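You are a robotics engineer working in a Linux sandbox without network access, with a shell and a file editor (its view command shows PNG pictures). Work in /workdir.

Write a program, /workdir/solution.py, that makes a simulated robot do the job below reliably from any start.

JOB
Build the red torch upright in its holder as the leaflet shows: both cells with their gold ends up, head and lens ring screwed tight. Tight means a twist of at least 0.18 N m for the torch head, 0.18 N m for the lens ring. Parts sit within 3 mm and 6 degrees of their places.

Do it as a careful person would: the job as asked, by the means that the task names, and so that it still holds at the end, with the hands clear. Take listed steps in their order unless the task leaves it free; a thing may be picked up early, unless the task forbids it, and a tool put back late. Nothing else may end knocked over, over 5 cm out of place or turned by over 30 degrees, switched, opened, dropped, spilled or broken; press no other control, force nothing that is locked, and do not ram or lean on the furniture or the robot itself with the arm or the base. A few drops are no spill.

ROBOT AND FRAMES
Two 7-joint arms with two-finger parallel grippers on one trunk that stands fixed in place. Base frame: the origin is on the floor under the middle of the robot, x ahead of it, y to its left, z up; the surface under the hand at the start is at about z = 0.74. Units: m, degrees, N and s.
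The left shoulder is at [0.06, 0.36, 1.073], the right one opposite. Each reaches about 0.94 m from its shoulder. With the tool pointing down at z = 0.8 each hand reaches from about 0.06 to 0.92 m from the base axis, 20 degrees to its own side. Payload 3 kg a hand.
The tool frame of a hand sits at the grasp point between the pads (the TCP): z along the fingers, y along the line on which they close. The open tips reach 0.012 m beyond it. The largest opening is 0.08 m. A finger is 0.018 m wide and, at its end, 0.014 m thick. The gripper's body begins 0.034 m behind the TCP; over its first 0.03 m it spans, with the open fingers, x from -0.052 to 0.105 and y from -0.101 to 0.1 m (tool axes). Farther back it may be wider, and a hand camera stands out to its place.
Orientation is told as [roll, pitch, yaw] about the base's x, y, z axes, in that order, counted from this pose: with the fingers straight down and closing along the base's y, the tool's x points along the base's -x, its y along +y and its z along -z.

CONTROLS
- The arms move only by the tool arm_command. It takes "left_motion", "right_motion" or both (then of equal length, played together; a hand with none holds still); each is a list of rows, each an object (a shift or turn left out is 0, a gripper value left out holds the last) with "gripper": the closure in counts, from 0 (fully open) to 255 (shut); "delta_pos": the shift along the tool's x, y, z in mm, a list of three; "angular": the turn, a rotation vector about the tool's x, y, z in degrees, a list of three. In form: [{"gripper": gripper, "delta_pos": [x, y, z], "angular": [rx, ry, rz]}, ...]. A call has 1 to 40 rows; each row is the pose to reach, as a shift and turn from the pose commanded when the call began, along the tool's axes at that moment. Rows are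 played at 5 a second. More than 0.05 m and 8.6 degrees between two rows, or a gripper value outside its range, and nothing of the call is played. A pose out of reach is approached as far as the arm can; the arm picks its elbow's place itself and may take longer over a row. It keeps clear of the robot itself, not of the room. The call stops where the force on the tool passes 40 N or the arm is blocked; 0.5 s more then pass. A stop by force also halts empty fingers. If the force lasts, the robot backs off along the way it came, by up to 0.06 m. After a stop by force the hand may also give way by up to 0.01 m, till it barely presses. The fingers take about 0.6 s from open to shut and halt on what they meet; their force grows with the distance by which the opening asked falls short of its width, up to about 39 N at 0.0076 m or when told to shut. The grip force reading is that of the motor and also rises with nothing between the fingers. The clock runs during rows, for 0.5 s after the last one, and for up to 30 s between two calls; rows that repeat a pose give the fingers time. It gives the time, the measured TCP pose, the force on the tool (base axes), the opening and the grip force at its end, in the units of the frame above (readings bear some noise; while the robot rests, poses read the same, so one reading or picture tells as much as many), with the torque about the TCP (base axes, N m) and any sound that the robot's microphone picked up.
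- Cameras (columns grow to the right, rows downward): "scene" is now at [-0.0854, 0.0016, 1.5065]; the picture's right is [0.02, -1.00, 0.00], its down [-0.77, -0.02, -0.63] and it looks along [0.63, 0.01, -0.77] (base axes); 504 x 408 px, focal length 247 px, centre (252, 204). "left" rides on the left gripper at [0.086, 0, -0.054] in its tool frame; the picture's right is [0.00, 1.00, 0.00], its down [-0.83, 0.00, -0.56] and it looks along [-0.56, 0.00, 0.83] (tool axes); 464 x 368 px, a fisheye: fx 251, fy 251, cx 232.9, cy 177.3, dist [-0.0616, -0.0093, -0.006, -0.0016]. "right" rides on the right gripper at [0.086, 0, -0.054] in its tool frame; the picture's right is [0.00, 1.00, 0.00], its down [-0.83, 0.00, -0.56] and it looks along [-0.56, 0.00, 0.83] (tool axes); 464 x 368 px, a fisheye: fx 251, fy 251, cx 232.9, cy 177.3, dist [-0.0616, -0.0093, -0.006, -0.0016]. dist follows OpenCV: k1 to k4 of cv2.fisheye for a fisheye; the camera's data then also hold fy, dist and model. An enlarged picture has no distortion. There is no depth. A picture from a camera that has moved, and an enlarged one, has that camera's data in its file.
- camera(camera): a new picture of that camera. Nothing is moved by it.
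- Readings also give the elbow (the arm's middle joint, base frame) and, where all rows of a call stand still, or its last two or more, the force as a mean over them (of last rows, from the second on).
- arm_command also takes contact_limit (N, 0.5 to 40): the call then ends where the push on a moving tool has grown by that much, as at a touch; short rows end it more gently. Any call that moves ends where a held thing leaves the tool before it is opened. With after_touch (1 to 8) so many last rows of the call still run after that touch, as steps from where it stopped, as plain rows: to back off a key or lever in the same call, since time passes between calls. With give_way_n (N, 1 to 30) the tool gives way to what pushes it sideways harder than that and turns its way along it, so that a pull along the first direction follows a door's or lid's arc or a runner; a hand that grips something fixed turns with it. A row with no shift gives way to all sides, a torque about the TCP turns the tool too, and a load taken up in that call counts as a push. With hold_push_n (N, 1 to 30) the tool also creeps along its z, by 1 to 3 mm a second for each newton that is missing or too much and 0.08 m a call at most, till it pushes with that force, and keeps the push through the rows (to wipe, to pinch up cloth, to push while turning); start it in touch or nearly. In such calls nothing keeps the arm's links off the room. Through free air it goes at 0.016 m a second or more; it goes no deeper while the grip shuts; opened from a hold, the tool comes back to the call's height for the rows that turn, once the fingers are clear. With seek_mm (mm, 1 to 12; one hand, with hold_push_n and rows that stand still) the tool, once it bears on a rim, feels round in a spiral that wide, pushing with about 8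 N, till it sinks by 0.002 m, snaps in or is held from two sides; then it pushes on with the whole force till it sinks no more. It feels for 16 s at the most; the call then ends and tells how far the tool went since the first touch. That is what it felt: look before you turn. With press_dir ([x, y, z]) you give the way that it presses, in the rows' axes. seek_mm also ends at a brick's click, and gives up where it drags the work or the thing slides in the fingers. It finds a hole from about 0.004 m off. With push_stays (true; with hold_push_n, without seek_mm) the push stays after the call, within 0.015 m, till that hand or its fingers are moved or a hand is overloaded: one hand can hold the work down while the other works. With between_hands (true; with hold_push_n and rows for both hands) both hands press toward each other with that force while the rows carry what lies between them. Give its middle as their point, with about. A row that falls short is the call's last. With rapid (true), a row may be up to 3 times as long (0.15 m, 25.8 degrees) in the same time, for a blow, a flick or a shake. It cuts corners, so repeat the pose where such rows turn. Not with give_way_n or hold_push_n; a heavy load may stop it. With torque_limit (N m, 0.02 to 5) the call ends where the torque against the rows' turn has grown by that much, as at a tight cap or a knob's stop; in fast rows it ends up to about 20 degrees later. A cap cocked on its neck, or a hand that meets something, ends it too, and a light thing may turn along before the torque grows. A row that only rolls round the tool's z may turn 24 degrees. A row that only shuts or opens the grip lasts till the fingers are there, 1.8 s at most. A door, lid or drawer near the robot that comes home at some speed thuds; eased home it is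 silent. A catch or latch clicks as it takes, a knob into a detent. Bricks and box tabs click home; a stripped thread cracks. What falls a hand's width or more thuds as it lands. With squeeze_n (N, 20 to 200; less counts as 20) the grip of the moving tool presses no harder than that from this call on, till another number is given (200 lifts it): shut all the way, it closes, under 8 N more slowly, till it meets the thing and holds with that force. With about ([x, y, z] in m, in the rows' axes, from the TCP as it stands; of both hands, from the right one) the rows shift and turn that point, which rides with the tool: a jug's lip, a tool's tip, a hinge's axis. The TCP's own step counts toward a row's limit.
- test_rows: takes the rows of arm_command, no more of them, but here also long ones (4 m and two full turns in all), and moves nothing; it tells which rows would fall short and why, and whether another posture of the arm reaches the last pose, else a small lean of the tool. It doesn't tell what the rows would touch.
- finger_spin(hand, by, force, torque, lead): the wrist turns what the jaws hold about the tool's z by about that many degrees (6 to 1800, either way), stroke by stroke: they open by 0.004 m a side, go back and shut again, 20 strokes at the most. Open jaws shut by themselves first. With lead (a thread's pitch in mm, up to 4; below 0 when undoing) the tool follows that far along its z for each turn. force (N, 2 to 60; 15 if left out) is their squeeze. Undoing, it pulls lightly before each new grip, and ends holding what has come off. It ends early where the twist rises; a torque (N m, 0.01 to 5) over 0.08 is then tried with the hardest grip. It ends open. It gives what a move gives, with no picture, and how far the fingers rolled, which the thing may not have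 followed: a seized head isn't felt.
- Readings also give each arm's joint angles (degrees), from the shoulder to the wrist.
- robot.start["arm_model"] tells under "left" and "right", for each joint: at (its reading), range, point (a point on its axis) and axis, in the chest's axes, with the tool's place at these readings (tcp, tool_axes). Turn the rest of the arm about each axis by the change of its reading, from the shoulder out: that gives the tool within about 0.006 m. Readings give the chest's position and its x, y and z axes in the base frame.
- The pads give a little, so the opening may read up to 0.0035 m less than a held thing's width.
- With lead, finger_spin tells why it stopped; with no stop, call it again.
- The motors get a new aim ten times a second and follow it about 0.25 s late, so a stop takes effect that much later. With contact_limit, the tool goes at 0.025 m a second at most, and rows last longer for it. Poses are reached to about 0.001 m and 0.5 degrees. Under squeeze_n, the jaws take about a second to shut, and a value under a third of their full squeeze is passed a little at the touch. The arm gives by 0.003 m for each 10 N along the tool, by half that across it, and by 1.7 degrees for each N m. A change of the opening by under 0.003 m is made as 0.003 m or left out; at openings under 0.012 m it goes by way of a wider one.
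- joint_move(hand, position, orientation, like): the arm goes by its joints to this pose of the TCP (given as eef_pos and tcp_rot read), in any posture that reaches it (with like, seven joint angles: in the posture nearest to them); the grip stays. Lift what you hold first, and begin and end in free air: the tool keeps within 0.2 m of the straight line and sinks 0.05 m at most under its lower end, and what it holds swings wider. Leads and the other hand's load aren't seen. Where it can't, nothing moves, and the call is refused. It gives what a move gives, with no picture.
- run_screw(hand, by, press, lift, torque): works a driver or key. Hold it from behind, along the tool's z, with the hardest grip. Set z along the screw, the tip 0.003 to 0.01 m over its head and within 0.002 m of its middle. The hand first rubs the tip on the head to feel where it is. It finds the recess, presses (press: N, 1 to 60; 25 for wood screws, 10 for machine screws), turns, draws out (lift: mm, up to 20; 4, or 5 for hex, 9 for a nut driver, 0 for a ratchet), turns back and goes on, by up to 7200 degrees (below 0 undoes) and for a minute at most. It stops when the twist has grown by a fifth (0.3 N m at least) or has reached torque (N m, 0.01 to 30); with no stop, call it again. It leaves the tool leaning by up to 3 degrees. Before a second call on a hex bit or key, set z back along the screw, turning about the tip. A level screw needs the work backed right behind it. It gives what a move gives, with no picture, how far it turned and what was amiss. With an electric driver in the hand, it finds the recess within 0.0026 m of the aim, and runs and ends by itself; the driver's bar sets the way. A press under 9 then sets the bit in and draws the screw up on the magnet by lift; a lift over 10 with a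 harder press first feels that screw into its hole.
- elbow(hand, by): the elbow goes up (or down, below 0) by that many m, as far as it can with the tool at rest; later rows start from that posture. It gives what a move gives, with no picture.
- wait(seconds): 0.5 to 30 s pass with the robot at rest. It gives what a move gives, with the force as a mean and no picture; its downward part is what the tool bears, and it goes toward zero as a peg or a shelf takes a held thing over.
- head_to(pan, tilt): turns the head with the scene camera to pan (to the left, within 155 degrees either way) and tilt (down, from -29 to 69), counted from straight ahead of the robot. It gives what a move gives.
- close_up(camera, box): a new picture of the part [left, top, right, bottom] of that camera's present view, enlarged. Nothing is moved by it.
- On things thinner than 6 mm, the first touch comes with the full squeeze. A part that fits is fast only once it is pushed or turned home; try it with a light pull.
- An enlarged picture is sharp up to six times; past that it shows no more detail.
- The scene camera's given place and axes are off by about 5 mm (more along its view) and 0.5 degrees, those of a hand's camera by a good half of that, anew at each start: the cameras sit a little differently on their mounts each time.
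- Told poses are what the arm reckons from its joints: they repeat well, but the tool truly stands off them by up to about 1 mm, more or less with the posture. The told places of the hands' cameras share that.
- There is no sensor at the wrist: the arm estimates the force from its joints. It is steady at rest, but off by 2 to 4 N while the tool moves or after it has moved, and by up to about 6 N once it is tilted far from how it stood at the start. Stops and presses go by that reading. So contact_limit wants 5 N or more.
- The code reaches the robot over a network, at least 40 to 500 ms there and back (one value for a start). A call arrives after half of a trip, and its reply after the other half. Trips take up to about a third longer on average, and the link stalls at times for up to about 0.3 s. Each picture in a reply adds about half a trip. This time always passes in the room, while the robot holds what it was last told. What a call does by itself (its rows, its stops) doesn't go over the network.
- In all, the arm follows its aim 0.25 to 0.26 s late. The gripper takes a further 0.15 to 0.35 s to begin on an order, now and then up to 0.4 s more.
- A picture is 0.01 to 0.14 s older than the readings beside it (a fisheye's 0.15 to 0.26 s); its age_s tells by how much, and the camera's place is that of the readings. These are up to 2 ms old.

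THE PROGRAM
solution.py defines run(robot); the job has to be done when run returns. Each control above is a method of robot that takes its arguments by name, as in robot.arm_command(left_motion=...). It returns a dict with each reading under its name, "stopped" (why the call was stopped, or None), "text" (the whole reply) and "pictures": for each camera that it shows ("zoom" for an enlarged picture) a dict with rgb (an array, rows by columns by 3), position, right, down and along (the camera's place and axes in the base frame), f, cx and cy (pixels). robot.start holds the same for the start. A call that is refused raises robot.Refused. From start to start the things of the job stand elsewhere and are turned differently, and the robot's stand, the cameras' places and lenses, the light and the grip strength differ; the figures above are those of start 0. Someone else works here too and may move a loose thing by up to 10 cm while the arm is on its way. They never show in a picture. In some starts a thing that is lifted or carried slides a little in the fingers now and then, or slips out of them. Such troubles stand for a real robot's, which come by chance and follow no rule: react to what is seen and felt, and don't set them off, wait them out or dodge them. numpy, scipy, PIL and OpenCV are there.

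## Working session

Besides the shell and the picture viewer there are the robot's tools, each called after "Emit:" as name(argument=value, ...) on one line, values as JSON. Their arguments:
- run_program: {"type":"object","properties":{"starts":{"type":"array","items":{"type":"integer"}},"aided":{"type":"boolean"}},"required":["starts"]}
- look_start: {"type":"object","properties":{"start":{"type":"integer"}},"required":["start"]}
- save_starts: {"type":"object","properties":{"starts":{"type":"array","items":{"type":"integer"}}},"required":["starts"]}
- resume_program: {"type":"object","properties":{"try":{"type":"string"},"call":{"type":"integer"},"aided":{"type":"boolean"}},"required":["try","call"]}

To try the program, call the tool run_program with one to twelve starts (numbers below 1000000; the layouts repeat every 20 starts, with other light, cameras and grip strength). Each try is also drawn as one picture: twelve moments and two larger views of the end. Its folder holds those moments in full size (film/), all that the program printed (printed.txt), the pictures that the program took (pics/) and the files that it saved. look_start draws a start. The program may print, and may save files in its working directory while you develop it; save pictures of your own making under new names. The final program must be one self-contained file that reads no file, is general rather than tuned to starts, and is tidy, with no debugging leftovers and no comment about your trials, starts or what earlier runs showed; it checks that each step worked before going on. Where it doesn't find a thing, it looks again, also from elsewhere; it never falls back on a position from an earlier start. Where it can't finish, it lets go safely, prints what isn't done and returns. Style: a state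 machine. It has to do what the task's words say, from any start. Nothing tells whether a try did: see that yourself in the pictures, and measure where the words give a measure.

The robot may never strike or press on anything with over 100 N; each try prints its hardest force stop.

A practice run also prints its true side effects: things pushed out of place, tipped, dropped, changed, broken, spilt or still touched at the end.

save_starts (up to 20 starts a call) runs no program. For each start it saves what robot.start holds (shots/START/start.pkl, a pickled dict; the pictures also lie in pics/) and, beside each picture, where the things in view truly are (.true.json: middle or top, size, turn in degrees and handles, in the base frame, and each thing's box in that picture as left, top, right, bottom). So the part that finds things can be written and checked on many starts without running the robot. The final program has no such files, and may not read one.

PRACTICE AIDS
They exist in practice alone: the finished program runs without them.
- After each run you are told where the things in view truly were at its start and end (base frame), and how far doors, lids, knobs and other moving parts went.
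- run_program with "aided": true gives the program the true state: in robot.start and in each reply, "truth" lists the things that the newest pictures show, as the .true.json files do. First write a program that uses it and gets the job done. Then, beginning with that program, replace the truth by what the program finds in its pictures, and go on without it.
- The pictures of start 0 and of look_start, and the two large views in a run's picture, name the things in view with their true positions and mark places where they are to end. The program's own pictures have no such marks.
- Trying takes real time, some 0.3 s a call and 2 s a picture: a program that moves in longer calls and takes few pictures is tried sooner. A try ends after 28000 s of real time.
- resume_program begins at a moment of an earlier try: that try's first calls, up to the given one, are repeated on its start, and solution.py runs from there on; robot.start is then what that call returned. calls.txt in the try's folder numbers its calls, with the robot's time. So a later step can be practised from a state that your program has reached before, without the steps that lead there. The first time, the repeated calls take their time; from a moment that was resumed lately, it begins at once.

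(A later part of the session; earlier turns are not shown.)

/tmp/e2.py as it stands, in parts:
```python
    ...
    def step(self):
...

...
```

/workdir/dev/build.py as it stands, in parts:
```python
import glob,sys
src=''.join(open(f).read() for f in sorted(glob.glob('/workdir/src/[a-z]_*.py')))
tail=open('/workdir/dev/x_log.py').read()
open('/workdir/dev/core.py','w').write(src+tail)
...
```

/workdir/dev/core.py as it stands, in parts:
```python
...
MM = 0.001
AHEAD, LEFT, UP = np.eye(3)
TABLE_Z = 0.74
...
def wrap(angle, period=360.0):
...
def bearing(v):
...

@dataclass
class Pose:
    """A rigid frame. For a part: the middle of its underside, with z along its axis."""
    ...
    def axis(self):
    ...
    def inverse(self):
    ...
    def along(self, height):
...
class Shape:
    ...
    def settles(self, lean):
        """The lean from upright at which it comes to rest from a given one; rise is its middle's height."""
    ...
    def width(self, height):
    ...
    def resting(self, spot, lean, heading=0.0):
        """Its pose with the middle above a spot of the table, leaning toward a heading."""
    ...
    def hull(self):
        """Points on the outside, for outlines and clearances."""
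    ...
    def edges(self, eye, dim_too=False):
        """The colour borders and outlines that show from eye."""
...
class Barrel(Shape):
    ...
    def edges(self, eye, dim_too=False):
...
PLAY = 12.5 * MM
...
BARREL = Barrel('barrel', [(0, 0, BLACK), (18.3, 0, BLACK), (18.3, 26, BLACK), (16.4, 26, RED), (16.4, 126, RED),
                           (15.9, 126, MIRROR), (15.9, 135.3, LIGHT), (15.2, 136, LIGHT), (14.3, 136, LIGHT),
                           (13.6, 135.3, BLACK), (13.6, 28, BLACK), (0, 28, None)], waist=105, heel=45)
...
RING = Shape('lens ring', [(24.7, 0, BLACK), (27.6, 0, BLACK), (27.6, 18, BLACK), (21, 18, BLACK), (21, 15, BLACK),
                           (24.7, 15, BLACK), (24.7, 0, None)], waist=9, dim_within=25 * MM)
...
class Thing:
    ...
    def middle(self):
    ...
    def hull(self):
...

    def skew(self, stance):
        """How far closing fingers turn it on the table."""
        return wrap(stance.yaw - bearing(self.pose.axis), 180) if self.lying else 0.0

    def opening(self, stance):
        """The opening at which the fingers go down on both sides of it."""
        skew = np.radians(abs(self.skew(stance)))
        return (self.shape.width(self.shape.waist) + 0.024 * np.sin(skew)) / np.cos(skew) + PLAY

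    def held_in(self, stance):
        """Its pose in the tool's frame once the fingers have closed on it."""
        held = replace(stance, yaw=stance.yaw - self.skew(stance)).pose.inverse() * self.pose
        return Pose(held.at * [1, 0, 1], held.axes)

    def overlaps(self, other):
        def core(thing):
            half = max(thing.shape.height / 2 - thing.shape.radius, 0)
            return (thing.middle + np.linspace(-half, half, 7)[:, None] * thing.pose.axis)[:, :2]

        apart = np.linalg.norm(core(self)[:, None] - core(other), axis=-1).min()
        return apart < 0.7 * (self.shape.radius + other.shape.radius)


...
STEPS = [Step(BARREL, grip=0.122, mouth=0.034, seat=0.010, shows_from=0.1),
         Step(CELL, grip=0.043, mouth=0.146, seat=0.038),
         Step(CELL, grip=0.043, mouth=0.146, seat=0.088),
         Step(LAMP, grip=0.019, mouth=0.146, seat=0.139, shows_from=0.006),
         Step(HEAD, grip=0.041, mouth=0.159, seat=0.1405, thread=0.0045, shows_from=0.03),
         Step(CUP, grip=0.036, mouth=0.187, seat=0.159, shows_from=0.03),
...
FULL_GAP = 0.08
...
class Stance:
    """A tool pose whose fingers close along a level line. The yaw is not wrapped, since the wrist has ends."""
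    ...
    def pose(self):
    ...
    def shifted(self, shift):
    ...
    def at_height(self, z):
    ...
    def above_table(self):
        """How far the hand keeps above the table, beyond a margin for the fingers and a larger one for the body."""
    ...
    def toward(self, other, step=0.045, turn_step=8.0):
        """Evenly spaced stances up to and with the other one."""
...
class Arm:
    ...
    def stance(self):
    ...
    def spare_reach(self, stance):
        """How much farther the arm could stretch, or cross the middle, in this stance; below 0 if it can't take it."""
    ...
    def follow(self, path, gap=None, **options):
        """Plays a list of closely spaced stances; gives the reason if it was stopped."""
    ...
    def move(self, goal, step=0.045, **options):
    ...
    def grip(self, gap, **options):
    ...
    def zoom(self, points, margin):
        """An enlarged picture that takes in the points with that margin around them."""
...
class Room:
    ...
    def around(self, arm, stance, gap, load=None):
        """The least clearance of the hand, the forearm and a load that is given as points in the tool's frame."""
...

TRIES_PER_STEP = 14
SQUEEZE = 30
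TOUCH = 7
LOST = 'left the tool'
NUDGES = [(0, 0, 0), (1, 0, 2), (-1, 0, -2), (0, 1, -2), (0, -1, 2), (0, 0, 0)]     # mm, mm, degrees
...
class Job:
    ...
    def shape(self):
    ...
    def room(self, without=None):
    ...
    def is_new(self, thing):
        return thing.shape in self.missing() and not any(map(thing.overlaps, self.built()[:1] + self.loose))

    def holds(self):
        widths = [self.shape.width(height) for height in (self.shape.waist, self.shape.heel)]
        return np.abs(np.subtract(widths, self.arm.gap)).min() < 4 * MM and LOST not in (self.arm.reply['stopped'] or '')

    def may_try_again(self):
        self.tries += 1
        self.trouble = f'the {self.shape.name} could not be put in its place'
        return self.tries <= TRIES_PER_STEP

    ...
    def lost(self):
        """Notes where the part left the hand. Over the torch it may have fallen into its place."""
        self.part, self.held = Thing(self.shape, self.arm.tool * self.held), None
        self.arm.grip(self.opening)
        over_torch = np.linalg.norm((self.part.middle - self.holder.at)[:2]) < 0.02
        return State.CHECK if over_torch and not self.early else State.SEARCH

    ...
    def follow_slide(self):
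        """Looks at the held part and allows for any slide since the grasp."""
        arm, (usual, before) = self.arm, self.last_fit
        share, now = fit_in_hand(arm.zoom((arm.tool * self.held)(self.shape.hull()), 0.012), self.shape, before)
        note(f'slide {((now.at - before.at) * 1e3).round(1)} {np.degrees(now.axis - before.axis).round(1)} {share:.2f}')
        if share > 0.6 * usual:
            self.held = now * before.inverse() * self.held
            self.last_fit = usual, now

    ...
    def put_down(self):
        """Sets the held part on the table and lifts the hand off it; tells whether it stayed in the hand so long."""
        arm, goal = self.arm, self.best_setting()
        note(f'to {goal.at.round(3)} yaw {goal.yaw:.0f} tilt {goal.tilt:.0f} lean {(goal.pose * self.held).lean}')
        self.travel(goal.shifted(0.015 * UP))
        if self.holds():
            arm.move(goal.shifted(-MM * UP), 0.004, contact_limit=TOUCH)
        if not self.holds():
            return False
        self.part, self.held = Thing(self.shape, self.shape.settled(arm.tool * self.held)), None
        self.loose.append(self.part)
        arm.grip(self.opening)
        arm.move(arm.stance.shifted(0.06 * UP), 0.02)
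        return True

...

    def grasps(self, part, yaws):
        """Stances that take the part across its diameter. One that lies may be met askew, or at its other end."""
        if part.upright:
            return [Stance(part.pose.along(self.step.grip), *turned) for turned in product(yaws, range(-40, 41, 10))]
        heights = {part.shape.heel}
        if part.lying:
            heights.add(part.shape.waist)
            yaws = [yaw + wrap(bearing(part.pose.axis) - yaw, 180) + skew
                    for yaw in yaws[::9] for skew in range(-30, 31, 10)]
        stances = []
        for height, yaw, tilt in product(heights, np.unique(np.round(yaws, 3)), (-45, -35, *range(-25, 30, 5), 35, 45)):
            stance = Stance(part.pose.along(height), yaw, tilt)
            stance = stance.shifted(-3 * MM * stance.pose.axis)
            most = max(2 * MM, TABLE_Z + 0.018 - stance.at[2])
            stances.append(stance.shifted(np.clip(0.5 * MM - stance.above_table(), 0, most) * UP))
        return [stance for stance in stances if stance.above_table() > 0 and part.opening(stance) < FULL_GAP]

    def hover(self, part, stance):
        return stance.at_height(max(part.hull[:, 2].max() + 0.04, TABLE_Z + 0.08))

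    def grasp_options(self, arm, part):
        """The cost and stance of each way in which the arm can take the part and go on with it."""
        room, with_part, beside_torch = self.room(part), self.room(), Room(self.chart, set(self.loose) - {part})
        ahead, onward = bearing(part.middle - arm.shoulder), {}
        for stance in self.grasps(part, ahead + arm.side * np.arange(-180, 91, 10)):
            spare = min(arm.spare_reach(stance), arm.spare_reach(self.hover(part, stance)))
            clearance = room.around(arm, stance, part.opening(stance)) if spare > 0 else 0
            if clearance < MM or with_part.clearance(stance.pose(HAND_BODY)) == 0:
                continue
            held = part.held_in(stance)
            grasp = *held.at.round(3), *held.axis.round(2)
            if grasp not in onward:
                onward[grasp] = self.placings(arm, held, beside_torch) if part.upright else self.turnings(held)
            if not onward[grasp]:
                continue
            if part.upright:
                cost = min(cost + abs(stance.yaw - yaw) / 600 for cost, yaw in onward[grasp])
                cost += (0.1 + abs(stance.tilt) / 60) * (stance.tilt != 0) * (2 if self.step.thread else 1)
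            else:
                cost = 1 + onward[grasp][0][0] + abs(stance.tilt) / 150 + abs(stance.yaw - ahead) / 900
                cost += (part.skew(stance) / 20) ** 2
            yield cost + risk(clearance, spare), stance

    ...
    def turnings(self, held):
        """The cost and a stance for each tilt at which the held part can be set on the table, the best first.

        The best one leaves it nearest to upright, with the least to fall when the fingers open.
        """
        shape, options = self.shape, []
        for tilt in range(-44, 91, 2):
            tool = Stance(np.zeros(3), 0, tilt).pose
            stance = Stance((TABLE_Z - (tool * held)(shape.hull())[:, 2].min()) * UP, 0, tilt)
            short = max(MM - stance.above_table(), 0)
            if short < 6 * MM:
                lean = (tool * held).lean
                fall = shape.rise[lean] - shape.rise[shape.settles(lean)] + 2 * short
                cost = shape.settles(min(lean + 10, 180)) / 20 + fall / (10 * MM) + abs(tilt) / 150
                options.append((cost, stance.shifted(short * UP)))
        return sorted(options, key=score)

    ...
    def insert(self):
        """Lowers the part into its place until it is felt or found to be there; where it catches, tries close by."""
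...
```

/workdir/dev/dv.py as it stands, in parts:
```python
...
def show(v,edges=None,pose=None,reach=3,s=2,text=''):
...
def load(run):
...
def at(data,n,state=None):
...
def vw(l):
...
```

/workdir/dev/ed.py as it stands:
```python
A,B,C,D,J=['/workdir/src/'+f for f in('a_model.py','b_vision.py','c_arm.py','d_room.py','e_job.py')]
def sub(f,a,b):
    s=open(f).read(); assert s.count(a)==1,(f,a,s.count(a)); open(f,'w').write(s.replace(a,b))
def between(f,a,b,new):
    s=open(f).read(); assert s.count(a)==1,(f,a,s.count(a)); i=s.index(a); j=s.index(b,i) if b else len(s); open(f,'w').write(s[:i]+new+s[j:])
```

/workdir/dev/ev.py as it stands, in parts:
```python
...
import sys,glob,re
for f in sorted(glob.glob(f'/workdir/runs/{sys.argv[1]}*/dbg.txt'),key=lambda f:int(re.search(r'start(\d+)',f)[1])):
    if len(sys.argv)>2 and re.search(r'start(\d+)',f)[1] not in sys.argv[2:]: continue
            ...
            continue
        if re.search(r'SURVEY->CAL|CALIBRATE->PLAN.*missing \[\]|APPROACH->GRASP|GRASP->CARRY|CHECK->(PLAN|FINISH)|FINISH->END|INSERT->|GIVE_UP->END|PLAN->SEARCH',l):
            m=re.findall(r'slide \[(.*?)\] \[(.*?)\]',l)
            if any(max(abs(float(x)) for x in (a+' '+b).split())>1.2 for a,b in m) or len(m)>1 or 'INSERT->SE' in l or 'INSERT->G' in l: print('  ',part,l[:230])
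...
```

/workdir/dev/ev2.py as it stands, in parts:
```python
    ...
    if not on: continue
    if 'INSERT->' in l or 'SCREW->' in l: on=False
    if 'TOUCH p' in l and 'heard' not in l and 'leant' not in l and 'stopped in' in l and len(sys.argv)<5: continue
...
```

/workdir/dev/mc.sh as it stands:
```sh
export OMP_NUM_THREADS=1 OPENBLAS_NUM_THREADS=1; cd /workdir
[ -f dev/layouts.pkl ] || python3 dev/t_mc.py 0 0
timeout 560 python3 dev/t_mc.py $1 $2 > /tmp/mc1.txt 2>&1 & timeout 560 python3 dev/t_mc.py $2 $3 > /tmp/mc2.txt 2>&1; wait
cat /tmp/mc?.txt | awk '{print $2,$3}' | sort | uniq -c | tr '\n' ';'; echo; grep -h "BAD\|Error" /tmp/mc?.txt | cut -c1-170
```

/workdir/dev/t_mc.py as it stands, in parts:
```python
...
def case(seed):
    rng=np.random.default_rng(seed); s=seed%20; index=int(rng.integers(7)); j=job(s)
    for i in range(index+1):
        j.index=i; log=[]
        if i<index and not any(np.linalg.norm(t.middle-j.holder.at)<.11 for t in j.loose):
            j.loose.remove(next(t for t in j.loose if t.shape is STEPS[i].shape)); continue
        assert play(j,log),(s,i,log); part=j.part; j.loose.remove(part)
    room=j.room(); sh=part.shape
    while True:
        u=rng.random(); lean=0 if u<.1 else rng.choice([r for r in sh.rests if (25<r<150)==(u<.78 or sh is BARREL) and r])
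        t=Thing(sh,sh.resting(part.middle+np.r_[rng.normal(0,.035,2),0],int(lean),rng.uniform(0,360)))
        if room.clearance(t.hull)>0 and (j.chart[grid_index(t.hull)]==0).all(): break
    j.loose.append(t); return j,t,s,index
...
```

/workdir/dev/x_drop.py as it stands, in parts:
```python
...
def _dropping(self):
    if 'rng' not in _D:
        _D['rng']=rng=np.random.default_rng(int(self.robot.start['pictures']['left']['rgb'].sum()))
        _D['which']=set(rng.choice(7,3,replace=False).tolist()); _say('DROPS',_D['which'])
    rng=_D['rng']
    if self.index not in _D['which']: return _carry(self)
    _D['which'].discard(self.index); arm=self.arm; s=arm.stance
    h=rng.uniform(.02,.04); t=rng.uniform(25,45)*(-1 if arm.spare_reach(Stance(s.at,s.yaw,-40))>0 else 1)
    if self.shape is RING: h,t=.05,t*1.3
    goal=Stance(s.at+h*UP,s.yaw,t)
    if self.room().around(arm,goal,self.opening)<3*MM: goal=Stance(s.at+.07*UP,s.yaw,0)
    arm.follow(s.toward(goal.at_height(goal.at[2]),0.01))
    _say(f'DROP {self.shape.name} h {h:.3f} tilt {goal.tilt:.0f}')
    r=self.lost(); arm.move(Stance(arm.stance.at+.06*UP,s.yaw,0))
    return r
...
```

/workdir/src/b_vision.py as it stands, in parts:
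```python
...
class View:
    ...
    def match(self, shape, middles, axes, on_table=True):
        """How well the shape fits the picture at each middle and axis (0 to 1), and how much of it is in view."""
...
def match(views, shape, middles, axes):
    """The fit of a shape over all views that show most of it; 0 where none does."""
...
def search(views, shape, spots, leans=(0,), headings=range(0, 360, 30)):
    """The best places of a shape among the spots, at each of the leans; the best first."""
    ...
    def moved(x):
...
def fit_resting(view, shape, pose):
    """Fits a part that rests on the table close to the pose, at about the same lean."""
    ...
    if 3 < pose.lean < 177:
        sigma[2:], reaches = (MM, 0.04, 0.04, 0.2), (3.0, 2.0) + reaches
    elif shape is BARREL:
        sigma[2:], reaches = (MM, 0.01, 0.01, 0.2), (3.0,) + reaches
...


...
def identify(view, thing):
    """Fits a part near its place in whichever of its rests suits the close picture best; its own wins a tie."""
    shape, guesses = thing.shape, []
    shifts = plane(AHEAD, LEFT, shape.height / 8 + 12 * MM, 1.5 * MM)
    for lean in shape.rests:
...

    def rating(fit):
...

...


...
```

```bash
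cd /workdir && python3 - <<'EOF'
import sys; sys.path.insert(0,'/workdir/dev')
from ed import *
sub(J,"if share > 0.6 * usual:","if share > 0.7 * usual:")
sub(J,"TRIES_PER_STEP = 14","TRIES_PER_STEP = 24")
f='dev/x_drop.py'
sub(f,"rng.choice(7,3,replace=False)","rng.choice([0,1,2,4,5,6],3,replace=False,p=[.1,.1,.1,.25,.2,.25])")
between(f,"    h=rng.uniform(.02,.04)","    arm.follow(",'''    h=rng.uniform(.04,.07); t=rng.uniform(15,45)*rng.choice([-1,1])
    if self.shape is RING: h,t=.07,rng.uniform(70,88)
    if self.shape is BARREL: h=.03
    ahead=bearing(s.at-arm.shoulder); room=self.room()
    for goal in (Stance(s.at+h*UP,ahead-90*arm.side,t),Stance(s.at+h*UP,s.yaw,t),Stance(s.at+h*UP,s.yaw,-t),Stance(s.at+.13*UP,s.yaw,s.tilt)):
        if all(room.around(arm,b.at_height(goal.at[2]),self.opening)>5*MM and arm.spare_reach(b)>0 for b in s.toward(goal)): break
    s=s.at_height(goal.at[2]); arm.move(s)
''')
sub(f,"r=self.lost(); arm.move(Stance(arm.stance.at+.06*UP,s.yaw,0))","r=self.lost(); arm.move(arm.stance.shifted(.06*UP))")
EOF
python3 dev/build.py x_drop
```

```text
(no output)
```

Emit:
run_program(starts=[20,21,22,23,24,25,26,27,28,29,30,31], aided=true)

```text
start 20: the program ran to its end; ended at 583 s after 230 calls; force stops 0; side effects: none; picture: runs/022_start20/film.png
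truly, at the start (base frame, m): torch barrel middle [0.634, 0.269, 0.808], turned -122.0 degrees; round cell middle [0.476, -0.089, 0.765], turned -83.0 degrees; round cell middle [0.517, 0.31, 0.765], turned 32.0 degrees; lamp insert middle [0.56, 0.157, 0.75], turned 143.0 degrees; mirror cup middle [0.513, 0.041, 0.758], turned -2.0 degrees; torch head middle [0.569, -0.206, 0.765], turned -101.0 degrees; lens ring middle [0.563, -0.098, 0.749], turned -133.0 degrees; leaflet middle [0.806, -0.037, 0.873], turned -99.0 degrees; lantern globe middle [0.54, -0.325, 0.782], turned -90.0 degrees; lantern hood middle [0.69, -0.36, 0.763], turned -90.0 degrees; diffuser middle [0.53, -0.43, 0.775], turned -90.0 degrees; lantern base middle [0.63, -0.55, 0.815], turned -90.0 degrees
truly, at the end (base frame, m): torch barrel middle [0.63, 0.03, 0.818], turned -89.0 degrees; lamp insert middle [0.63, 0.03, 0.889], turned 151.0 degrees; mirror cup middle [0.63, 0.03, 0.917], turned -7.0 degrees; torch head middle [0.63, 0.03, 0.901], turned -114.0 degrees; lens ring middle [0.63, 0.03, 0.929], turned -149.0 degrees; lantern globe middle [0.54, -0.325, 0.782], turned -90.0 degrees; diffuser middle [0.53, -0.43, 0.775], turned -90.0 degrees; lantern hood middle [0.69, -0.36, 0.763], turned -90.0 degrees; lantern base middle [0.63, -0.55, 0.815], turned -90.0 degrees; thumb nut middle [0.5, -0.52, 0.748], turned -90.0 degrees; thumb nut middle [0.5, -0.58, 0.748], turned -90.0 degrees; leaflet middle [0.899, -0.55, 0.873], turned -90.0 degrees; leaflet middle [0.806, -0.037, 0.873], turned -99.0 degrees
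The torch is built.

start 21: the program ran to its end; ended at 172 s after 87 calls; force stops 0; side effects: none; picture: runs/022_start21/film.png
truly, at the start (base frame, m): torch barrel middle [0.499, -0.051, 0.808], turned -113.0 degrees; round cell middle [0.629, 0.114, 0.765], turned -12.0 degrees; round cell middle [0.695, -0.108, 0.765], turned 158.0 degrees; lamp insert middle [0.711, 0.133, 0.75], turned 90.0 degrees; mirror cup middle [0.682, 0.034, 0.758], turned -135.0 degrees; torch head middle [0.444, -0.223, 0.765], turned 7.0 degrees; lens ring middle [0.568, -0.128, 0.749], turned 21.0 degrees; lantern globe middle [0.54, -0.375, 0.782], turned -90.0 degrees; diffuser middle [0.53, -0.48, 0.775], turned -90.0 degrees; leaflet middle [0.9, 0.035, 0.873], turned -102.0 degrees; lantern hood middle [0.69, -0.41, 0.763], turned -90.0 degrees; thumb nut middle [0.5, -0.57, 0.748], turned -90.0 degrees; lantern base middle [0.63, -0.6, 0.815], turned -90.0 degrees; thumb nut middle [0.5, -0.63, 0.748], turned -90.0 degrees
truly, at the end (base frame, m): torch barrel middle [0.527, -0.081, 0.769], turned 23.0 degrees; round cell middle [0.629, 0.114, 0.765], turned -12.0 degrees; round cell middle [0.695, -0.108, 0.765], turned 158.0 degrees; lamp insert middle [0.711, 0.133, 0.75], turned 90.0 degrees; mirror cup middle [0.648, -0.252, 0.758], turned 139.0 degrees; torch head middle [0.444, -0.223, 0.765], turned 7.0 degrees; lens ring middle [0.568, -0.129, 0.749], turned 21.0 degrees; lantern globe middle [0.54, -0.375, 0.782], turned -90.0 degrees; diffuser middle [0.53, -0.48, 0.775], turned -90.0 degrees; lantern hood middle [0.69, -0.41, 0.763], turned -90.0 degrees; lantern base middle [0.63, -0.6, 0.815], turned -90.0 degrees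; thumb nut middle [0.5, -0.57, 0.748], turned -90.0 degrees
Not done: the barrel was not found. Left to do: barrel, cell, cell, lamp insert, head, mirror cup, lens ring

start 22: the program ran to its end; ended at 599 s after 230 calls; force stops 0; side effects: none; picture: runs/022_start22/film.png
truly, at the start (base frame, m): torch barrel middle [0.408, 0.288, 0.808], turned 126.0 degrees; round cell middle [0.42, -0.046, 0.765], turned 15.0 degrees; round cell middle [0.584, 0.188, 0.765], turned -160.0 degrees; lamp insert middle [0.383, 0.041, 0.75], turned -66.0 degrees; mirror cup middle [0.487, 0.089, 0.758], turned -31.0 degrees; torch head middle [0.566, -0.14, 0.765], turned 84.0 degrees; lens ring middle [0.57, -0.055, 0.749], turned 35.0 degrees; lantern globe middle [0.44, -0.325, 0.782], turned -90.0 degrees; lantern hood middle [0.59, -0.36, 0.763], turned -90.0 degrees; leaflet middle [0.801, 0.058, 0.873], turned -105.0 degrees; diffuser middle [0.43, -0.43, 0.775], turned -90.0 degrees
truly, at the end (base frame, m): torch barrel middle [0.53, 0.03, 0.818], turned 89.0 degrees; mirror cup middle [0.53, 0.03, 0.917], turned -33.0 degrees; torch head middle [0.53, 0.03, 0.901], turned 50.0 degrees; lens ring middle [0.53, 0.03, 0.929], turned 23.0 degrees; lantern hood middle [0.59, -0.36, 0.763], turned -90.0 degrees; lantern globe middle [0.44, -0.325, 0.782], turned -90.0 degrees; diffuser middle [0.43, -0.43, 0.775], turned -90.0 degrees; leaflet middle [0.799, -0.55, 0.873], turned -90.0 degrees; lantern base middle [0.53, -0.55, 0.815], turned -90.0 degrees; leaflet middle [0.801, 0.058, 0.873], turned -105.0 degrees; thumb nut middle [0.4, -0.52, 0.748], turned -90.0 degrees
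The torch is built.

start 23: the program ran to its end; ended at 158 s after 90 calls; force stops 0; side effects: none; picture: runs/022_start23/film.png
truly, at the start (base frame, m): torch barrel middle [0.456, 0.117, 0.808], turned 114.0 degrees; round cell middle [0.512, 0.058, 0.765], turned -5.0 degrees; round cell middle [0.708, 0.075, 0.765], turned -151.0 degrees; lamp insert middle [0.588, -0.15, 0.75], turned -111.0 degrees; mirror cup middle [0.747, -0.248, 0.758], turned -161.0 degrees; torch head middle [0.727, -0.115, 0.765], turned -168.0 degrees; lens ring middle [0.481, -0.25, 0.749], turned -114.0 degrees; lantern globe middle [0.54, -0.375, 0.782], turned -90.0 degrees; diffuser middle [0.53, -0.48, 0.775], turned -90.0 degrees; lantern hood middle [0.69, -0.41, 0.763], turned -90.0 degrees; thumb nut middle [0.5, -0.57, 0.748], turned -90.0 degrees; lantern base middle [0.63, -0.6, 0.815], turned -90.0 degrees
truly, at the end (base frame, m): torch barrel middle [0.63, -0.02, 0.818], turned 90.0 degrees; round cell middle [0.63, -0.02, 0.803], turned -23.0 degrees; round cell middle [0.634, 0.068, 0.753], turned -85.0 degrees; lamp insert middle [0.588, -0.15, 0.75], turned -111.0 degrees; mirror cup middle [0.747, -0.248, 0.758], turned -161.0 degrees; torch head middle [0.727, -0.115, 0.765], turned -168.0 degrees; lens ring middle [0.481, -0.25, 0.749], turned -114.0 degrees; lantern globe middle [0.54, -0.375, 0.782], turned -90.0 degrees; diffuser middle [0.53, -0.48, 0.775], turned -90.0 degrees; lantern hood middle [0.69, -0.41, 0.763], turned -90.0 degrees; lantern base middle [0.63, -0.6, 0.815], turned -90.0 degrees; thumb nut middle [0.5, -0.57, 0.748], turned -90.0 degrees
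Not done: there is no room to take the cell. Left to do: cell, lamp insert, head, mirror cup, lens ring

start 24: the program ran to its end; ended at 611 s after 242 calls; force stops 0; side effects: none; picture: runs/022_start24/film.png
truly, at the start (base frame, m): torch barrel middle [0.692, -0.141, 0.808], turned -75.0 degrees; round cell middle [0.67, 0.195, 0.765], turned 37.0 degrees; round cell middle [0.657, 0.013, 0.765], turned 148.0 degrees; lamp insert middle [0.463, -0.025, 0.75], turned -6.0 degrees; mirror cup middle [0.666, -0.269, 0.758], turned 162.0 degrees; torch head middle [0.545, -0.229, 0.765], turned -31.0 degrees; lens ring middle [0.391, -0.148, 0.749], turned -156.0 degrees; lantern globe middle [0.49, -0.425, 0.782], turned -90.0 degrees; lantern hood middle [0.64, -0.46, 0.763], turned -90.0 degrees; diffuser middle [0.48, -0.53, 0.775], turned -90.0 degrees; leaflet middle [0.874, -0.08, 0.873], turned -91.0 degrees; lantern base middle [0.58, -0.65, 0.815], turned -90.0 degrees; thumb nut middle [0.45, -0.62, 0.748], turned -90.0 degrees
truly, at the end (base frame, m): torch barrel middle [0.58, -0.07, 0.818], turned -151.0 degrees; mirror cup middle [0.58, -0.07, 0.917], turned -133.0 degrees; torch head middle [0.58, -0.07, 0.901], turned -46.0 degrees; lens ring middle [0.58, -0.07, 0.929], turned -173.0 degrees; lantern globe middle [0.49, -0.425, 0.782], turned -90.0 degrees; lantern hood middle [0.64, -0.46, 0.763], turned -90.0 degrees; diffuser middle [0.48, -0.53, 0.775], turned -90.0 degrees; lantern base middle [0.58, -0.65, 0.815], turned -90.0 degrees
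The torch is built.

start 25: the program ran to its end; ended at 738 s after 272 calls; force stops 0; side effects: none; picture: runs/022_start25/film.png
truly, at the start (base frame, m): torch barrel middle [0.621, 0.164, 0.808], turned -156.0 degrees; round cell middle [0.642, 0.084, 0.765], turned -39.0 degrees; round cell middle [0.471, 0.039, 0.765], turned 96.0 degrees; lamp insert middle [0.465, 0.179, 0.75], turned -6.0 degrees; mirror cup middle [0.557, -0.089, 0.758], turned 125.0 degrees; torch head middle [0.734, -0.284, 0.765], turned 162.0 degrees; lens ring middle [0.504, -0.207, 0.749], turned 109.0 degrees; lantern globe middle [0.49, -0.375, 0.782], turned -90.0 degrees; leaflet middle [0.828, 0.019, 0.873], turned -84.0 degrees; diffuser middle [0.48, -0.48, 0.775], turned -90.0 degrees; lantern hood middle [0.64, -0.41, 0.763], turned -90.0 degrees; thumb nut middle [0.45, -0.57, 0.748], turned -90.0 degrees; lantern base middle [0.58, -0.6, 0.815], turned -90.0 degrees; thumb nut middle [0.45, -0.63, 0.748], turned -90.0 degrees
truly, at the end (base frame, m): torch barrel middle [0.58, -0.02, 0.818], turned 148.0 degrees; mirror cup middle [0.581, -0.02, 0.917], turned 47.0 degrees; torch head middle [0.58, -0.02, 0.901], turned 162.0 degrees; lens ring middle [0.58, -0.02, 0.929], turned 107.0 degrees; lantern globe middle [0.49, -0.375, 0.782], turned -90.0 degrees; lantern hood middle [0.64, -0.41, 0.763], turned -90.0 degrees; diffuser middle [0.48, -0.48, 0.775], turned -90.0 degrees; lantern base middle [0.58, -0.6, 0.815], turned -90.0 degrees; thumb nut middle [0.45, -0.57, 0.748], turned -90.0 degrees; leaflet middle [0.849, -0.6, 0.873], turned -90.0 degrees
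The torch is built.

start 26: the program ran to its end; ended at 236 s after 140 calls; force stops 0; side effects: ht head on the floor; picture: runs/022_start26/film.png
truly, at the start (base frame, m): torch barrel middle [0.62, 0.134, 0.808], turned -80.0 degrees; round cell middle [0.557, 0.221, 0.765], turned -167.0 degrees; round cell middle [0.797, 0.295, 0.765], turned 27.0 degrees; lamp insert middle [0.799, -0.074, 0.75], turned -67.0 degrees; mirror cup middle [0.716, 0.177, 0.758], turned -13.0 degrees; torch head middle [0.601, -0.123, 0.765], turned -147.0 degrees; lens ring middle [0.66, -0.217, 0.749], turned -164.0 degrees; lantern globe middle [0.64, -0.325, 0.782], turned -90.0 degrees; diffuser middle [0.63, -0.43, 0.775], turned -90.0 degrees; lantern hood middle [0.79, -0.36, 0.763], turned -90.0 degrees; thumb nut middle [0.6, -0.52, 0.748], turned -90.0 degrees
truly, at the end (base frame, m): torch barrel middle [0.73, 0.03, 0.818], turned -90.0 degrees; lamp insert middle [0.73, 0.03, 0.889], turned -34.0 degrees; mirror cup middle [0.716, 0.177, 0.758], turned -13.0 degrees; torch head middle [-0.196, -0.488, 0.023], turned -163.0 degrees; lens ring middle [0.66, -0.217, 0.749], turned -164.0 degrees; lantern globe middle [0.64, -0.325, 0.782], turned -90.0 degrees; diffuser middle [0.63, -0.43, 0.775], turned -90.0 degrees; thumb nut middle [0.6, -0.52, 0.748], turned -90.0 degrees; lantern hood middle [0.79, -0.36, 0.763], turned -90.0 degrees; lantern base middle [0.73, -0.55, 0.815], turned -90.0 degrees; thumb nut middle [0.6, -0.58, 0.748], turned -90.0 degrees
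Not done: the head was not found. Left to do: head, mirror cup, lens ring

start 27: the program ran to its end; ended at 620 s after 226 calls; force stops 0; side effects: none; picture: runs/022_start27/film.png
truly, at the start (base frame, m): torch barrel middle [0.68, 0.046, 0.808], turned 169.0 degrees; round cell middle [0.775, 0.057, 0.765], turned 178.0 degrees; round cell middle [0.745, 0.25, 0.765], turned 21.0 degrees; lamp insert middle [0.614, 0.111, 0.75], turned -24.0 degrees; mirror cup middle [0.513, -0.246, 0.758], turned 48.0 degrees; torch head middle [0.677, -0.195, 0.765], turned -134.0 degrees; lens ring middle [0.592, -0.127, 0.749], turned 72.0 degrees; lantern globe middle [0.59, -0.425, 0.782], turned -90.0 degrees; diffuser middle [0.58, -0.53, 0.775], turned -90.0 degrees; leaflet middle [0.942, 0.014, 0.873], turned -84.0 degrees; lantern hood middle [0.74, -0.46, 0.763], turned -90.0 degrees
truly, at the end (base frame, m): torch barrel middle [0.68, -0.07, 0.818], turned -30.0 degrees; lamp insert middle [0.68, -0.07, 0.889], turned -24.0 degrees; mirror cup middle [0.68, -0.07, 0.917], turned -93.0 degrees; torch head middle [0.68, -0.07, 0.901], turned -109.0 degrees; lens ring middle [0.68, -0.07, 0.929], turned 59.0 degrees; lantern globe middle [0.59, -0.425, 0.782], turned -90.0 degrees; diffuser middle [0.58, -0.53, 0.775], turned -90.0 degrees; lantern hood middle [0.74, -0.46, 0.763], turned -90.0 degrees; thumb nut middle [0.55, -0.62, 0.748], turned -90.0 degrees; lantern base middle [0.68, -0.65, 0.815], turned -90.0 degrees
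The torch is built.

start 28: the program ran to its end; ended at 542 s after 226 calls; force stops 0; side effects: none; picture: runs/022_start28/film.png
truly, at the start (base frame, m): torch barrel middle [0.513, 0.028, 0.808], turned 66.0 degrees; round cell middle [0.702, 0.096, 0.765], turned 33.0 degrees; round cell middle [0.688, 0.185, 0.765], turned 131.0 degrees; lamp insert middle [0.627, 0.051, 0.75], turned 59.0 degrees; mirror cup middle [0.715, -0.131, 0.758], turned 177.0 degrees; torch head middle [0.568, -0.045, 0.765], turned 92.0 degrees; lens ring middle [0.684, -0.321, 0.749], turned -175.0 degrees; lantern globe middle [0.59, -0.425, 0.782], turned -90.0 degrees; diffuser middle [0.58, -0.53, 0.775], turned -90.0 degrees; lantern hood middle [0.74, -0.46, 0.763], turned -90.0 degrees
truly, at the end (base frame, m): torch barrel middle [0.68, -0.07, 0.818], turned 31.0 degrees; round cell middle [0.681, -0.07, 0.803], turned 37.0 degrees; round cell middle [0.68, -0.07, 0.853], turned 78.0 degrees; lamp insert middle [0.68, -0.07, 0.889], turned 59.0 degrees; mirror cup middle [0.68, -0.07, 0.917], turned 167.0 degrees; torch head middle [0.68, -0.07, 0.901], turned 72.0 degrees; lens ring middle [0.68, -0.07, 0.929], turned -169.0 degrees; lantern globe middle [0.59, -0.425, 0.782], turned -90.0 degrees; diffuser middle [0.58, -0.53, 0.775], turned -90.0 degrees; lantern hood middle [0.74, -0.46, 0.763], turned -90.0 degrees; thumb nut middle [0.55, -0.62, 0.748], turned -90.0 degrees; lantern base middle [0.68, -0.65, 0.815], turned -90.0 degrees
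The torch is built.

start 29: the program ran to its end; ended at 782 s after 335 calls; force stops 0; side effects: none; picture: runs/022_start29/film.png
truly, at the start (base frame, m): torch barrel middle [0.469, -0.119, 0.808], turned -177.0 degrees; round cell middle [0.443, -0.063, 0.765], turned 25.0 degrees; round cell middle [0.558, 0.013, 0.765], turned -31.0 degrees; lamp insert middle [0.682, 0.033, 0.75], turned 158.0 degrees; mirror cup middle [0.586, -0.232, 0.758], turned -169.0 degrees; torch head middle [0.6, 0.097, 0.765], turned -175.0 degrees; lens ring middle [0.56, -0.319, 0.749], turned -117.0 degrees; lantern globe middle [0.49, -0.425, 0.782], turned -90.0 degrees; leaflet middle [0.842, -0.021, 0.873], turned -89.0 degrees; diffuser middle [0.48, -0.53, 0.775], turned -90.0 degrees; lantern hood middle [0.64, -0.46, 0.763], turned -90.0 degrees
truly, at the end (base frame, m): torch barrel middle [0.581, -0.07, 0.818], turned -150.0 degrees; mirror cup middle [0.581, -0.07, 0.917], turned -172.0 degrees; torch head middle [0.581, -0.07, 0.901], turned 166.0 degrees; lens ring middle [0.581, -0.07, 0.929], turned -127.0 degrees; lantern globe middle [0.49, -0.425, 0.782], turned -90.0 degrees; lantern hood middle [0.64, -0.46, 0.763], turned -90.0 degrees; diffuser middle [0.48, -0.53, 0.775], turned -90.0 degrees; lantern base middle [0.58, -0.65, 0.815], turned -90.0 degrees
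The torch is built.

start 30: the program ran to its end; ended at 566 s after 234 calls; force stops 0; side effects: none; picture: runs/022_start30/film.png
truly, at the start (base frame, m): torch barrel middle [0.47, -0.124, 0.808], turned -110.0 degrees; round cell middle [0.749, -0.155, 0.765], turned 172.0 degrees; round cell middle [0.516, 0.174, 0.765], turned 142.0 degrees; lamp insert middle [0.636, 0.109, 0.75], turned 77.0 degrees; mirror cup middle [0.573, -0.165, 0.758], turned -99.0 degrees; torch head middle [0.478, -0.025, 0.765], turned 151.0 degrees; lens ring middle [0.515, -0.277, 0.749], turned -15.0 degrees; lantern globe middle [0.54, -0.425, 0.782], turned -90.0 degrees; diffuser middle [0.53, -0.53, 0.775], turned -90.0 degrees; lantern hood middle [0.69, -0.46, 0.763], turned -90.0 degrees; thumb nut middle [0.5, -0.62, 0.748], turned -90.0 degrees; lantern base middle [0.63, -0.65, 0.815], turned -90.0 degrees; leaflet middle [0.921, -0.076, 0.873], turned -94.0 degrees; thumb nut middle [0.5, -0.68, 0.748], turned -90.0 degrees
truly, at the end (base frame, m): torch barrel middle [0.63, -0.07, 0.818], turned -91.0 degrees; round cell middle [0.63, -0.07, 0.853], turned 179.0 degrees; round cell middle [0.63, -0.07, 0.803], turned 156.0 degrees; lamp insert middle [0.631, -0.07, 0.889], turned 75.0 degrees; mirror cup middle [0.63, -0.07, 0.917], turned 41.0 degrees; torch head middle [0.63, -0.07, 0.901], turned -152.0 degrees; lens ring middle [0.63, -0.07, 0.929], turned -43.0 degrees; lantern globe middle [0.54, -0.425, 0.782], turned -90.0 degrees; diffuser middle [0.53, -0.53, 0.775], turned -90.0 degrees; lantern hood middle [0.69, -0.46, 0.763], turned -90.0 degrees; lantern base middle [0.63, -0.65, 0.815], turned -90.0 degrees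; thumb nut middle [0.5, -0.62, 0.748], turned -90.0 degrees
The torch is built.

start 31: the program ran to its end; ended at 743 s after 308 calls; force stops 0; side effects: none; picture: runs/022_start31/film.png
truly, at the start (base frame, m): torch barrel middle [0.54, -0.127, 0.808], turned -72.0 degrees; round cell middle [0.608, -0.185, 0.765], turned -115.0 degrees; round cell middle [0.665, -0.163, 0.765], turned -66.0 degrees; lamp insert middle [0.693, 0.061, 0.75], turned 98.0 degrees; mirror cup middle [0.767, 0.002, 0.758], turned 82.0 degrees; torch head middle [0.761, -0.324, 0.765], turned -121.0 degrees; lens ring middle [0.632, -0.328, 0.749], turned 44.0 degrees; lantern globe middle [0.59, -0.425, 0.782], turned -90.0 degrees; diffuser middle [0.58, -0.53, 0.775], turned -90.0 degrees; lantern hood middle [0.74, -0.46, 0.763], turned -90.0 degrees; thumb nut middle [0.55, -0.62, 0.748], turned -90.0 degrees
truly, at the end (base frame, m): torch barrel middle [0.68, -0.07, 0.818], turned -89.0 degrees; mirror cup middle [0.68, -0.07, 0.917], turned 67.0 degrees; torch head middle [0.68, -0.07, 0.901], turned -149.0 degrees; lens ring middle [0.68, -0.07, 0.929], turned 37.0 degrees; lantern globe middle [0.59, -0.425, 0.782], turned -90.0 degrees; diffuser middle [0.58, -0.53, 0.775], turned -90.0 degrees; lantern hood middle [0.74, -0.46, 0.763], turned -90.0 degrees; thumb nut middle [0.55, -0.62, 0.748], turned -90.0 degrees; lantern base middle [0.68, -0.65, 0.815], turned -90.0 degrees
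The torch is built.
```

```bash
cd /workdir && cat > dev/ev3.py <<'EOF'
"""One line per run: python3 dev/ev3.py 022"""
import sys,glob,re
for f in sorted(glob.glob(f'/workdir/runs/{sys.argv[1]}*/dbg.txt'),key=lambda f:int(re.search(r'start(\d+)',f)[1])):
    out=[]; part=''
    for l in open(f):
        n=(re.match(r'\s*\[?(\d+)',l) or ['',''])[1]
        if m:=re.search(r'PLAN->APPROACH (.*?) (left|right).*tilt (-?\d+) clear (-?\d+)',l):
            part=m[1][:4]
            if int(m[4])<8: out.append(f'({part} clear {m[4]})')
        elif m:=re.match(r'DROP (\w{4})',l): out.append(f'|DROP {m[1]}')
        elif 'left the tool' in l: out.append(f'|SLIP@{n} {part}')
        elif m:=re.search(r'SEARCH->(\w+)(.*)',l):
            k=re.findall(r'<(\w{4}).*?\] +(\d+) ([\d.]+)>',m[2]); out.append('found['+','.join(f'{a}{b}' for a,b,c in k if float(c)>.5)+f']/{len(k)}'+('' if m[1]=='PLAN' else 'GIVEUP'))
        elif m:=re.search(r'SET_DOWN->PLAN.*tilt (-?\d+) lean (\d+)',l): out.append(f'set {part}{m[2]}')
        elif m:=re.search(r'APPROACH->(PLAN|SEARCH) +(?:share ([\d.]+) moved ([\d.]+) lean (\d+))?',l): out.append(f'A>{m[1][0]}@{n}({part} {m[2]} {m[3]} {m[4]})' if m[2] else f'A>moved@{n}')
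        elif m:=re.search(r'(GRASP->SEARCH|INSERT->SE\w+|CHECK->(?!PLAN|FINISH)\w+|CARRY->SET_DOWN|PLAN->GIVE_UP|PLAN->SEARCH|SURVEY->GIVE_UP|CALIBRATE->GIVE_UP)',l): out.append(f'{m[1]}@{n}')
        elif 'INSERT->' in l and l.count('slide')>1: out.append(f'nudge{l.count("slide")-1}@{n}')
        elif 'CALIBRATE->PLAN' in l and 'missing []' not in l: out.append(re.search(r'missing \[.*?\]',l)[0])
        if m:=re.search(r'leant|out of reach|other arm|blocked|crack|cocked|passed 40',l): out.append(f'!{m[0]}@{n}')
        for a,b in re.findall(r'slide \[(.*?)\] \[(.*?)\]',l):
            if max(abs(float(x)) for x in (a+' '+b).split())>3: out.append(f'slide@{n}[{a}][{b}]')
    print(f.split('/')[-2][4:],re.sub(' +',' ',' '.join(out)))
EOF
python3 dev/ev3.py 022
```

```text
start20 |DROP barr found[barr93]/1 set barr1 A>moved@86 |DROP cell found[cell89]/1 set cell0 |DROP mirr found[mirr0]/1
start21 set mirr0 |DROP barr found[barr86,barr91]/4GIVEUP
start22 |DROP cell found[cell90]/1 set cell11 |DROP head found[head81]/1 set head17 |DROP lens found[lens0]/1
start23 A>moved@57 |DROP cell found[cell89]/1 PLAN->GIVE_UP@89
start24 |DROP barr found[barr93]/1 set barr2 |DROP cell found[cell89]/1 set cell6 |DROP mirr found[mirr60]/1 set mirr15
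start25 set mirr0 |DROP barr found[barr93]/1 (barr clear 4) set barr1 |SLIP@88 barr found[barr0]/1 |DROP cell found[cell88]/1 set cell91 set cell9 |DROP mirr found[mirr0]/1
start26 A>moved@57 |DROP head found[]/0GIVEUP
start27 |DROP barr found[barr90]/1 set barr3 |DROP head found[head0]/1 |DROP mirr found[mirr58]/1 set mirr16
start28 |DROP barr found[barr93]/1 set barr3 |DROP cell found[cell89]/1 set cell16 |DROP lens found[lens0]/1
start29 |DROP cell found[cell90]/1 set cell13 |DROP head found[head180]/1 set head91 set head2 |SLIP@179 head found[head0]/1 |DROP lens found[lens180]/1 set lens98 A>moved@252 A>P@256(lens 0.91 18.0 180) set lens98 A>moved@273 A>P@277(lens 0.84 18.1 180) set lens179 set lens97 set lens44
start30 A>moved@75 |DROP head found[head81]/1 (head clear 4) set head25 |DROP mirr found[mirr61]/1 set mirr11 |DROP lens found[lens0]/1
start31 |SLIP@46 barr found[barr92]/1 (barr clear 6) set barr2 |SLIP@73 barr found[barr0]/1 |DROP cell found[cell90]/1 A>moved@121 set cell10 |DROP head found[head180]/1 set head97 set head2 |DROP mirr found[mirr62]/1 set mirr3
```

```bash
cd /workdir && grep -A3 "SEARCH->" runs/022_start21/dbg.txt | head -3 | cut -c1-400; grep -B2 -A2 "SEARCH->" runs/022_start23/dbg.txt | cut -c1-250; cat > dev/t_why.py <<'EOF'
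"""Draws the room at a PLAN snapshot: python3 dev/t_why.py RUN N"""
import sys; sys.path.insert(0,'/workdir/dev')
from dv import *
d=load(sys.argv[1]); j,st=at(d,int(sys.argv[2]),'PLAN'); j.step=STEPS[j.index]
for t in j.loose: print(t.shape.name,t.middle.round(3),t.pose.lean,round(bearing(t.pose.axis)))
h=np.clip(j.chart,0,.3)/.3*255; im=cv2.cvtColor(h.astype(np.uint8),cv2.COLOR_GRAY2BGR); im[j.chart<0]=(80,0,0)
im[(j.room().space[0]==0)&(j.chart==0)]=(0,0,255)
cv2.imwrite('view/a.png',cv2.resize(im[::-1,::-1],None,fx=2,fy=2,interpolation=0))
for p in j.loose:
    if p.shape is j.shape: print([len(list(j.grasp_options(a,p))) for a in j.arms])
EOF
grep "PLAN->GIVE" runs/022_start23/dbg.txt; python3 dev/t_why.py 022_start23 89
```

```text
86 164s SEARCH->GIVE_UP  <barrel [ 0.527 -0.082  0.76 ] 86 0.71> <barrel [ 0.53  -0.08   0.758] 91 0.52> <barrel [ 0.509 -0.064  0.757] 89 0.24> <barrel [ 0.523 -0.083  0.758] 90 0.44>
   truth [('barrel', [0.527, -0.081, 0.769], 80)]
87 172s GIVE_UP->END 
DROP cell h 0.061 tilt 15
   stock - [] + ['cell [0.633 0.068 0.752]']
89 150s SEARCH->PLAN  <cell [0.633 0.068 0.752] 89 0.94>
   truth [('d cell', [0.63, -0.02, 0.803], 0), ('d cell', [0.634, 0.068, 0.753], 90)]
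89 150s PLAN->GIVE_UP 
89 150s PLAN->GIVE_UP 
mirror cup [ 0.748 -0.251  0.758] 0 0
lamp insert [ 0.59  -0.151  0.75 ] 0 0
head [ 0.725 -0.116  0.766] 0 0
lens ring [ 0.486 -0.251  0.749] 0 0
cell [0.633 0.068 0.752] 89 -175
[0, 0]
```

```bash
cd /workdir && cat > /tmp/e5.py <<'EOF'
import sys; sys.path.insert(0,'/workdir/dev')
from ed import *
between(A,"    def skew(self, stance):","    def held_in(self",'''    def skew(self, stance):
        """How far closing fingers turn it on the table, until they have it by its sides or by its ends."""
        return wrap(stance.yaw - bearing(self.pose.axis), 90) if self.lying else 0.0

    def opening(self, stance):
        """The opening at which the fingers go down on both sides of it."""
        askew = np.radians(abs(wrap(stance.yaw - bearing(self.pose.axis), 180))) if self.lying else 0.0
        across = (self.shape.width(self.shape.waist) + 0.024 * np.sin(askew)) / np.cos(askew)
        return min(across, 2 * np.abs((self.hull - stance.at) @ stance.pose.axes[:, 1]).max()) + PLAY

''')
between(A,"    def overlaps(self, other):","@dataclass\nclass Step",'''    def is_part_of(self, other):
        """Whether its middle lies so close to the other thing that the two can't both be there."""
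        half = max(other.shape.height / 2 - other.shape.radius, 0)
        core = other.middle + np.linspace(-half, half, 7)[:, None] * other.pose.axis
        return np.linalg.norm((core - self.middle)[:, :2], axis=1).min() < 0.7 * (self.shape.radius + other.shape.radius)


''')
s=open(J).read().replace("thing.overlaps","thing.is_part_of"); open(J,'w').write(s)
between(J,"    def grasps(self, part, yaws):","    def hover(self",'''    def grasps(self, part, yaws):
        """Stances that take the part across its diameter. One that lies may also be met askew, or by its ends."""
        if part.upright:
            return [Stance(part.pose.along(self.step.grip), *turned) for turned in product(yaws, range(-40, 41, 10))]
        stances = []
        for yaw in yaws:
            points = [part.pose.along(part.shape.heel)]
            if part.lying:
                yaw += wrap(bearing(part.pose.axis) - yaw, 10)
                points = [part.pose.along(height) for height in {part.shape.heel, part.shape.waist}]
                if abs(wrap(yaw - bearing(part.pose.axis), 180)) > 45:
                    points = [np.r_[part.middle[:2], part.hull[:, 2].max() - 9 * MM]]
            for point, tilt in product(points, (-45, -35, *range(-25, 30, 5), 35, 45)):
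                stance = Stance(point, yaw, tilt)
                stance = stance.shifted(-3 * MM * stance.pose.axis)
                most = max(2 * MM, TABLE_Z + 0.018 - stance.at[2])
                stances.append(stance.shifted(np.clip(0.5 * MM - stance.above_table(), 0, most) * UP))
        return [stance for stance in stances if stance.above_table() > 0 and part.opening(stance) < FULL_GAP]

''')
sub(J,"cost += (part.skew(stance) / 20) ** 2","cost += (part.skew(stance) / 20) ** 2 + abs(held.axis[1])")
between(J,"    def holds(self):","    def may_try_again",'''    def holds(self):
        return self.arm.gap > 0.012 and LOST not in (self.arm.reply['stopped'] or '')

''')
sub(J,"            if self.holds():\n                view = arm.zoom(part.hull, 0.008)","            if self.holds() and (not part.upright or abs(arm.gap + PLAY - self.opening) < 4 * MM):\n                view = arm.zoom(part.hull, 0.008)")
between(J,"            if short < 6 * MM:","                options.append((cost, stance.shifted(short",'''            if short < 10 * MM:
                lean = (tool * held).lean
                fall = shape.rise[lean] - shape.rise[shape.settles(lean)] + short
                outcome = np.mean([shape.settles(min(lean + error, 180)) for error in (3, 8, 13, 18)])
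                cost = outcome / 20 + fall / (10 * MM) + abs(tilt) / 150
''')
sub(J,"        arm.grip(self.opening)\n        arm.move(arm.stance.shifted(0.06 * UP), 0.02)","        arm.grip(arm.gap + PLAY)\n        arm.move(arm.stance.shifted(0.06 * UP), 0.02)")
sub(B,"        sigma[2:], reaches = (MM, 0.04, 0.04, 0.2), (3.0, 2.0) + reaches\n","        propped = 4 if shape is BARREL else 1\n        sigma[2:], reaches = (propped * MM, propped * 0.04, propped * 0.04, 0.2), (3.0, 2.0) + reaches\n")
sub(B,"    shape, guesses = thing.shape, []\n","    shape, guesses = thing.shape, [(0, thing.pose)]\n")
EOF
python3 /tmp/e5.py; python3 dev/build.py; cat > dev/t_21.py <<'EOF'
import sys; sys.path.insert(0,'/workdir/dev')
from dv import *
d=load('022_start21'); ims=[]
for l in d['log']:
    if l['state']=='SEARCH' and l['pic'].get('model')!='fisheye':
        v=vw(l); t=Thing(BARREL,BARREL.resting(np.array([.527,-.082]),91,0))
        s,p=identify(v,t); t.pose=p; s2,p2=identify(v,t); print(round(s,2),t.middle.round(3),p.lean,round(s2,2),p2.along(.068).round(3),p2.lean)
        ims.append(cv2.resize(show(v,BARREL.edges(p.inverse()(v.eye)),p),(400,400)))
cv2.imwrite('view/a.png',np.hstack(ims[:3]))
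EOF
python3 dev/t_21.py; sed -i 's/if u<.1 else rng.choice(\[r for r in sh.rests if (25<r<150)==(u<.78 or sh is BARREL) and r\])/if u<.1 else rng.choice([r for r in sh.rests if (25<r<150)==(u<.78 or sh in(BARREL,LAMP)) and r])/' dev/t_mc.py; bash dev/mc.sh 0 60 120
```

```text
0.84 [ 0.528 -0.083  0.767] 83 0.86 [ 0.529 -0.083  0.768] 83
0.57 [ 0.532 -0.084  0.764] 90 0.6 [ 0.533 -0.086  0.767] 89
0.78 [ 0.527 -0.083  0.765] 84 0.81 [ 0.527 -0.082  0.765] 85
0.68 [ 0.526 -0.083  0.765] 84 0.67 [ 0.526 -0.082  0.766] 83
Still running in the background as job /tmp/bash_jobs.1000/dd5954e9f72c (pid 6591).
```

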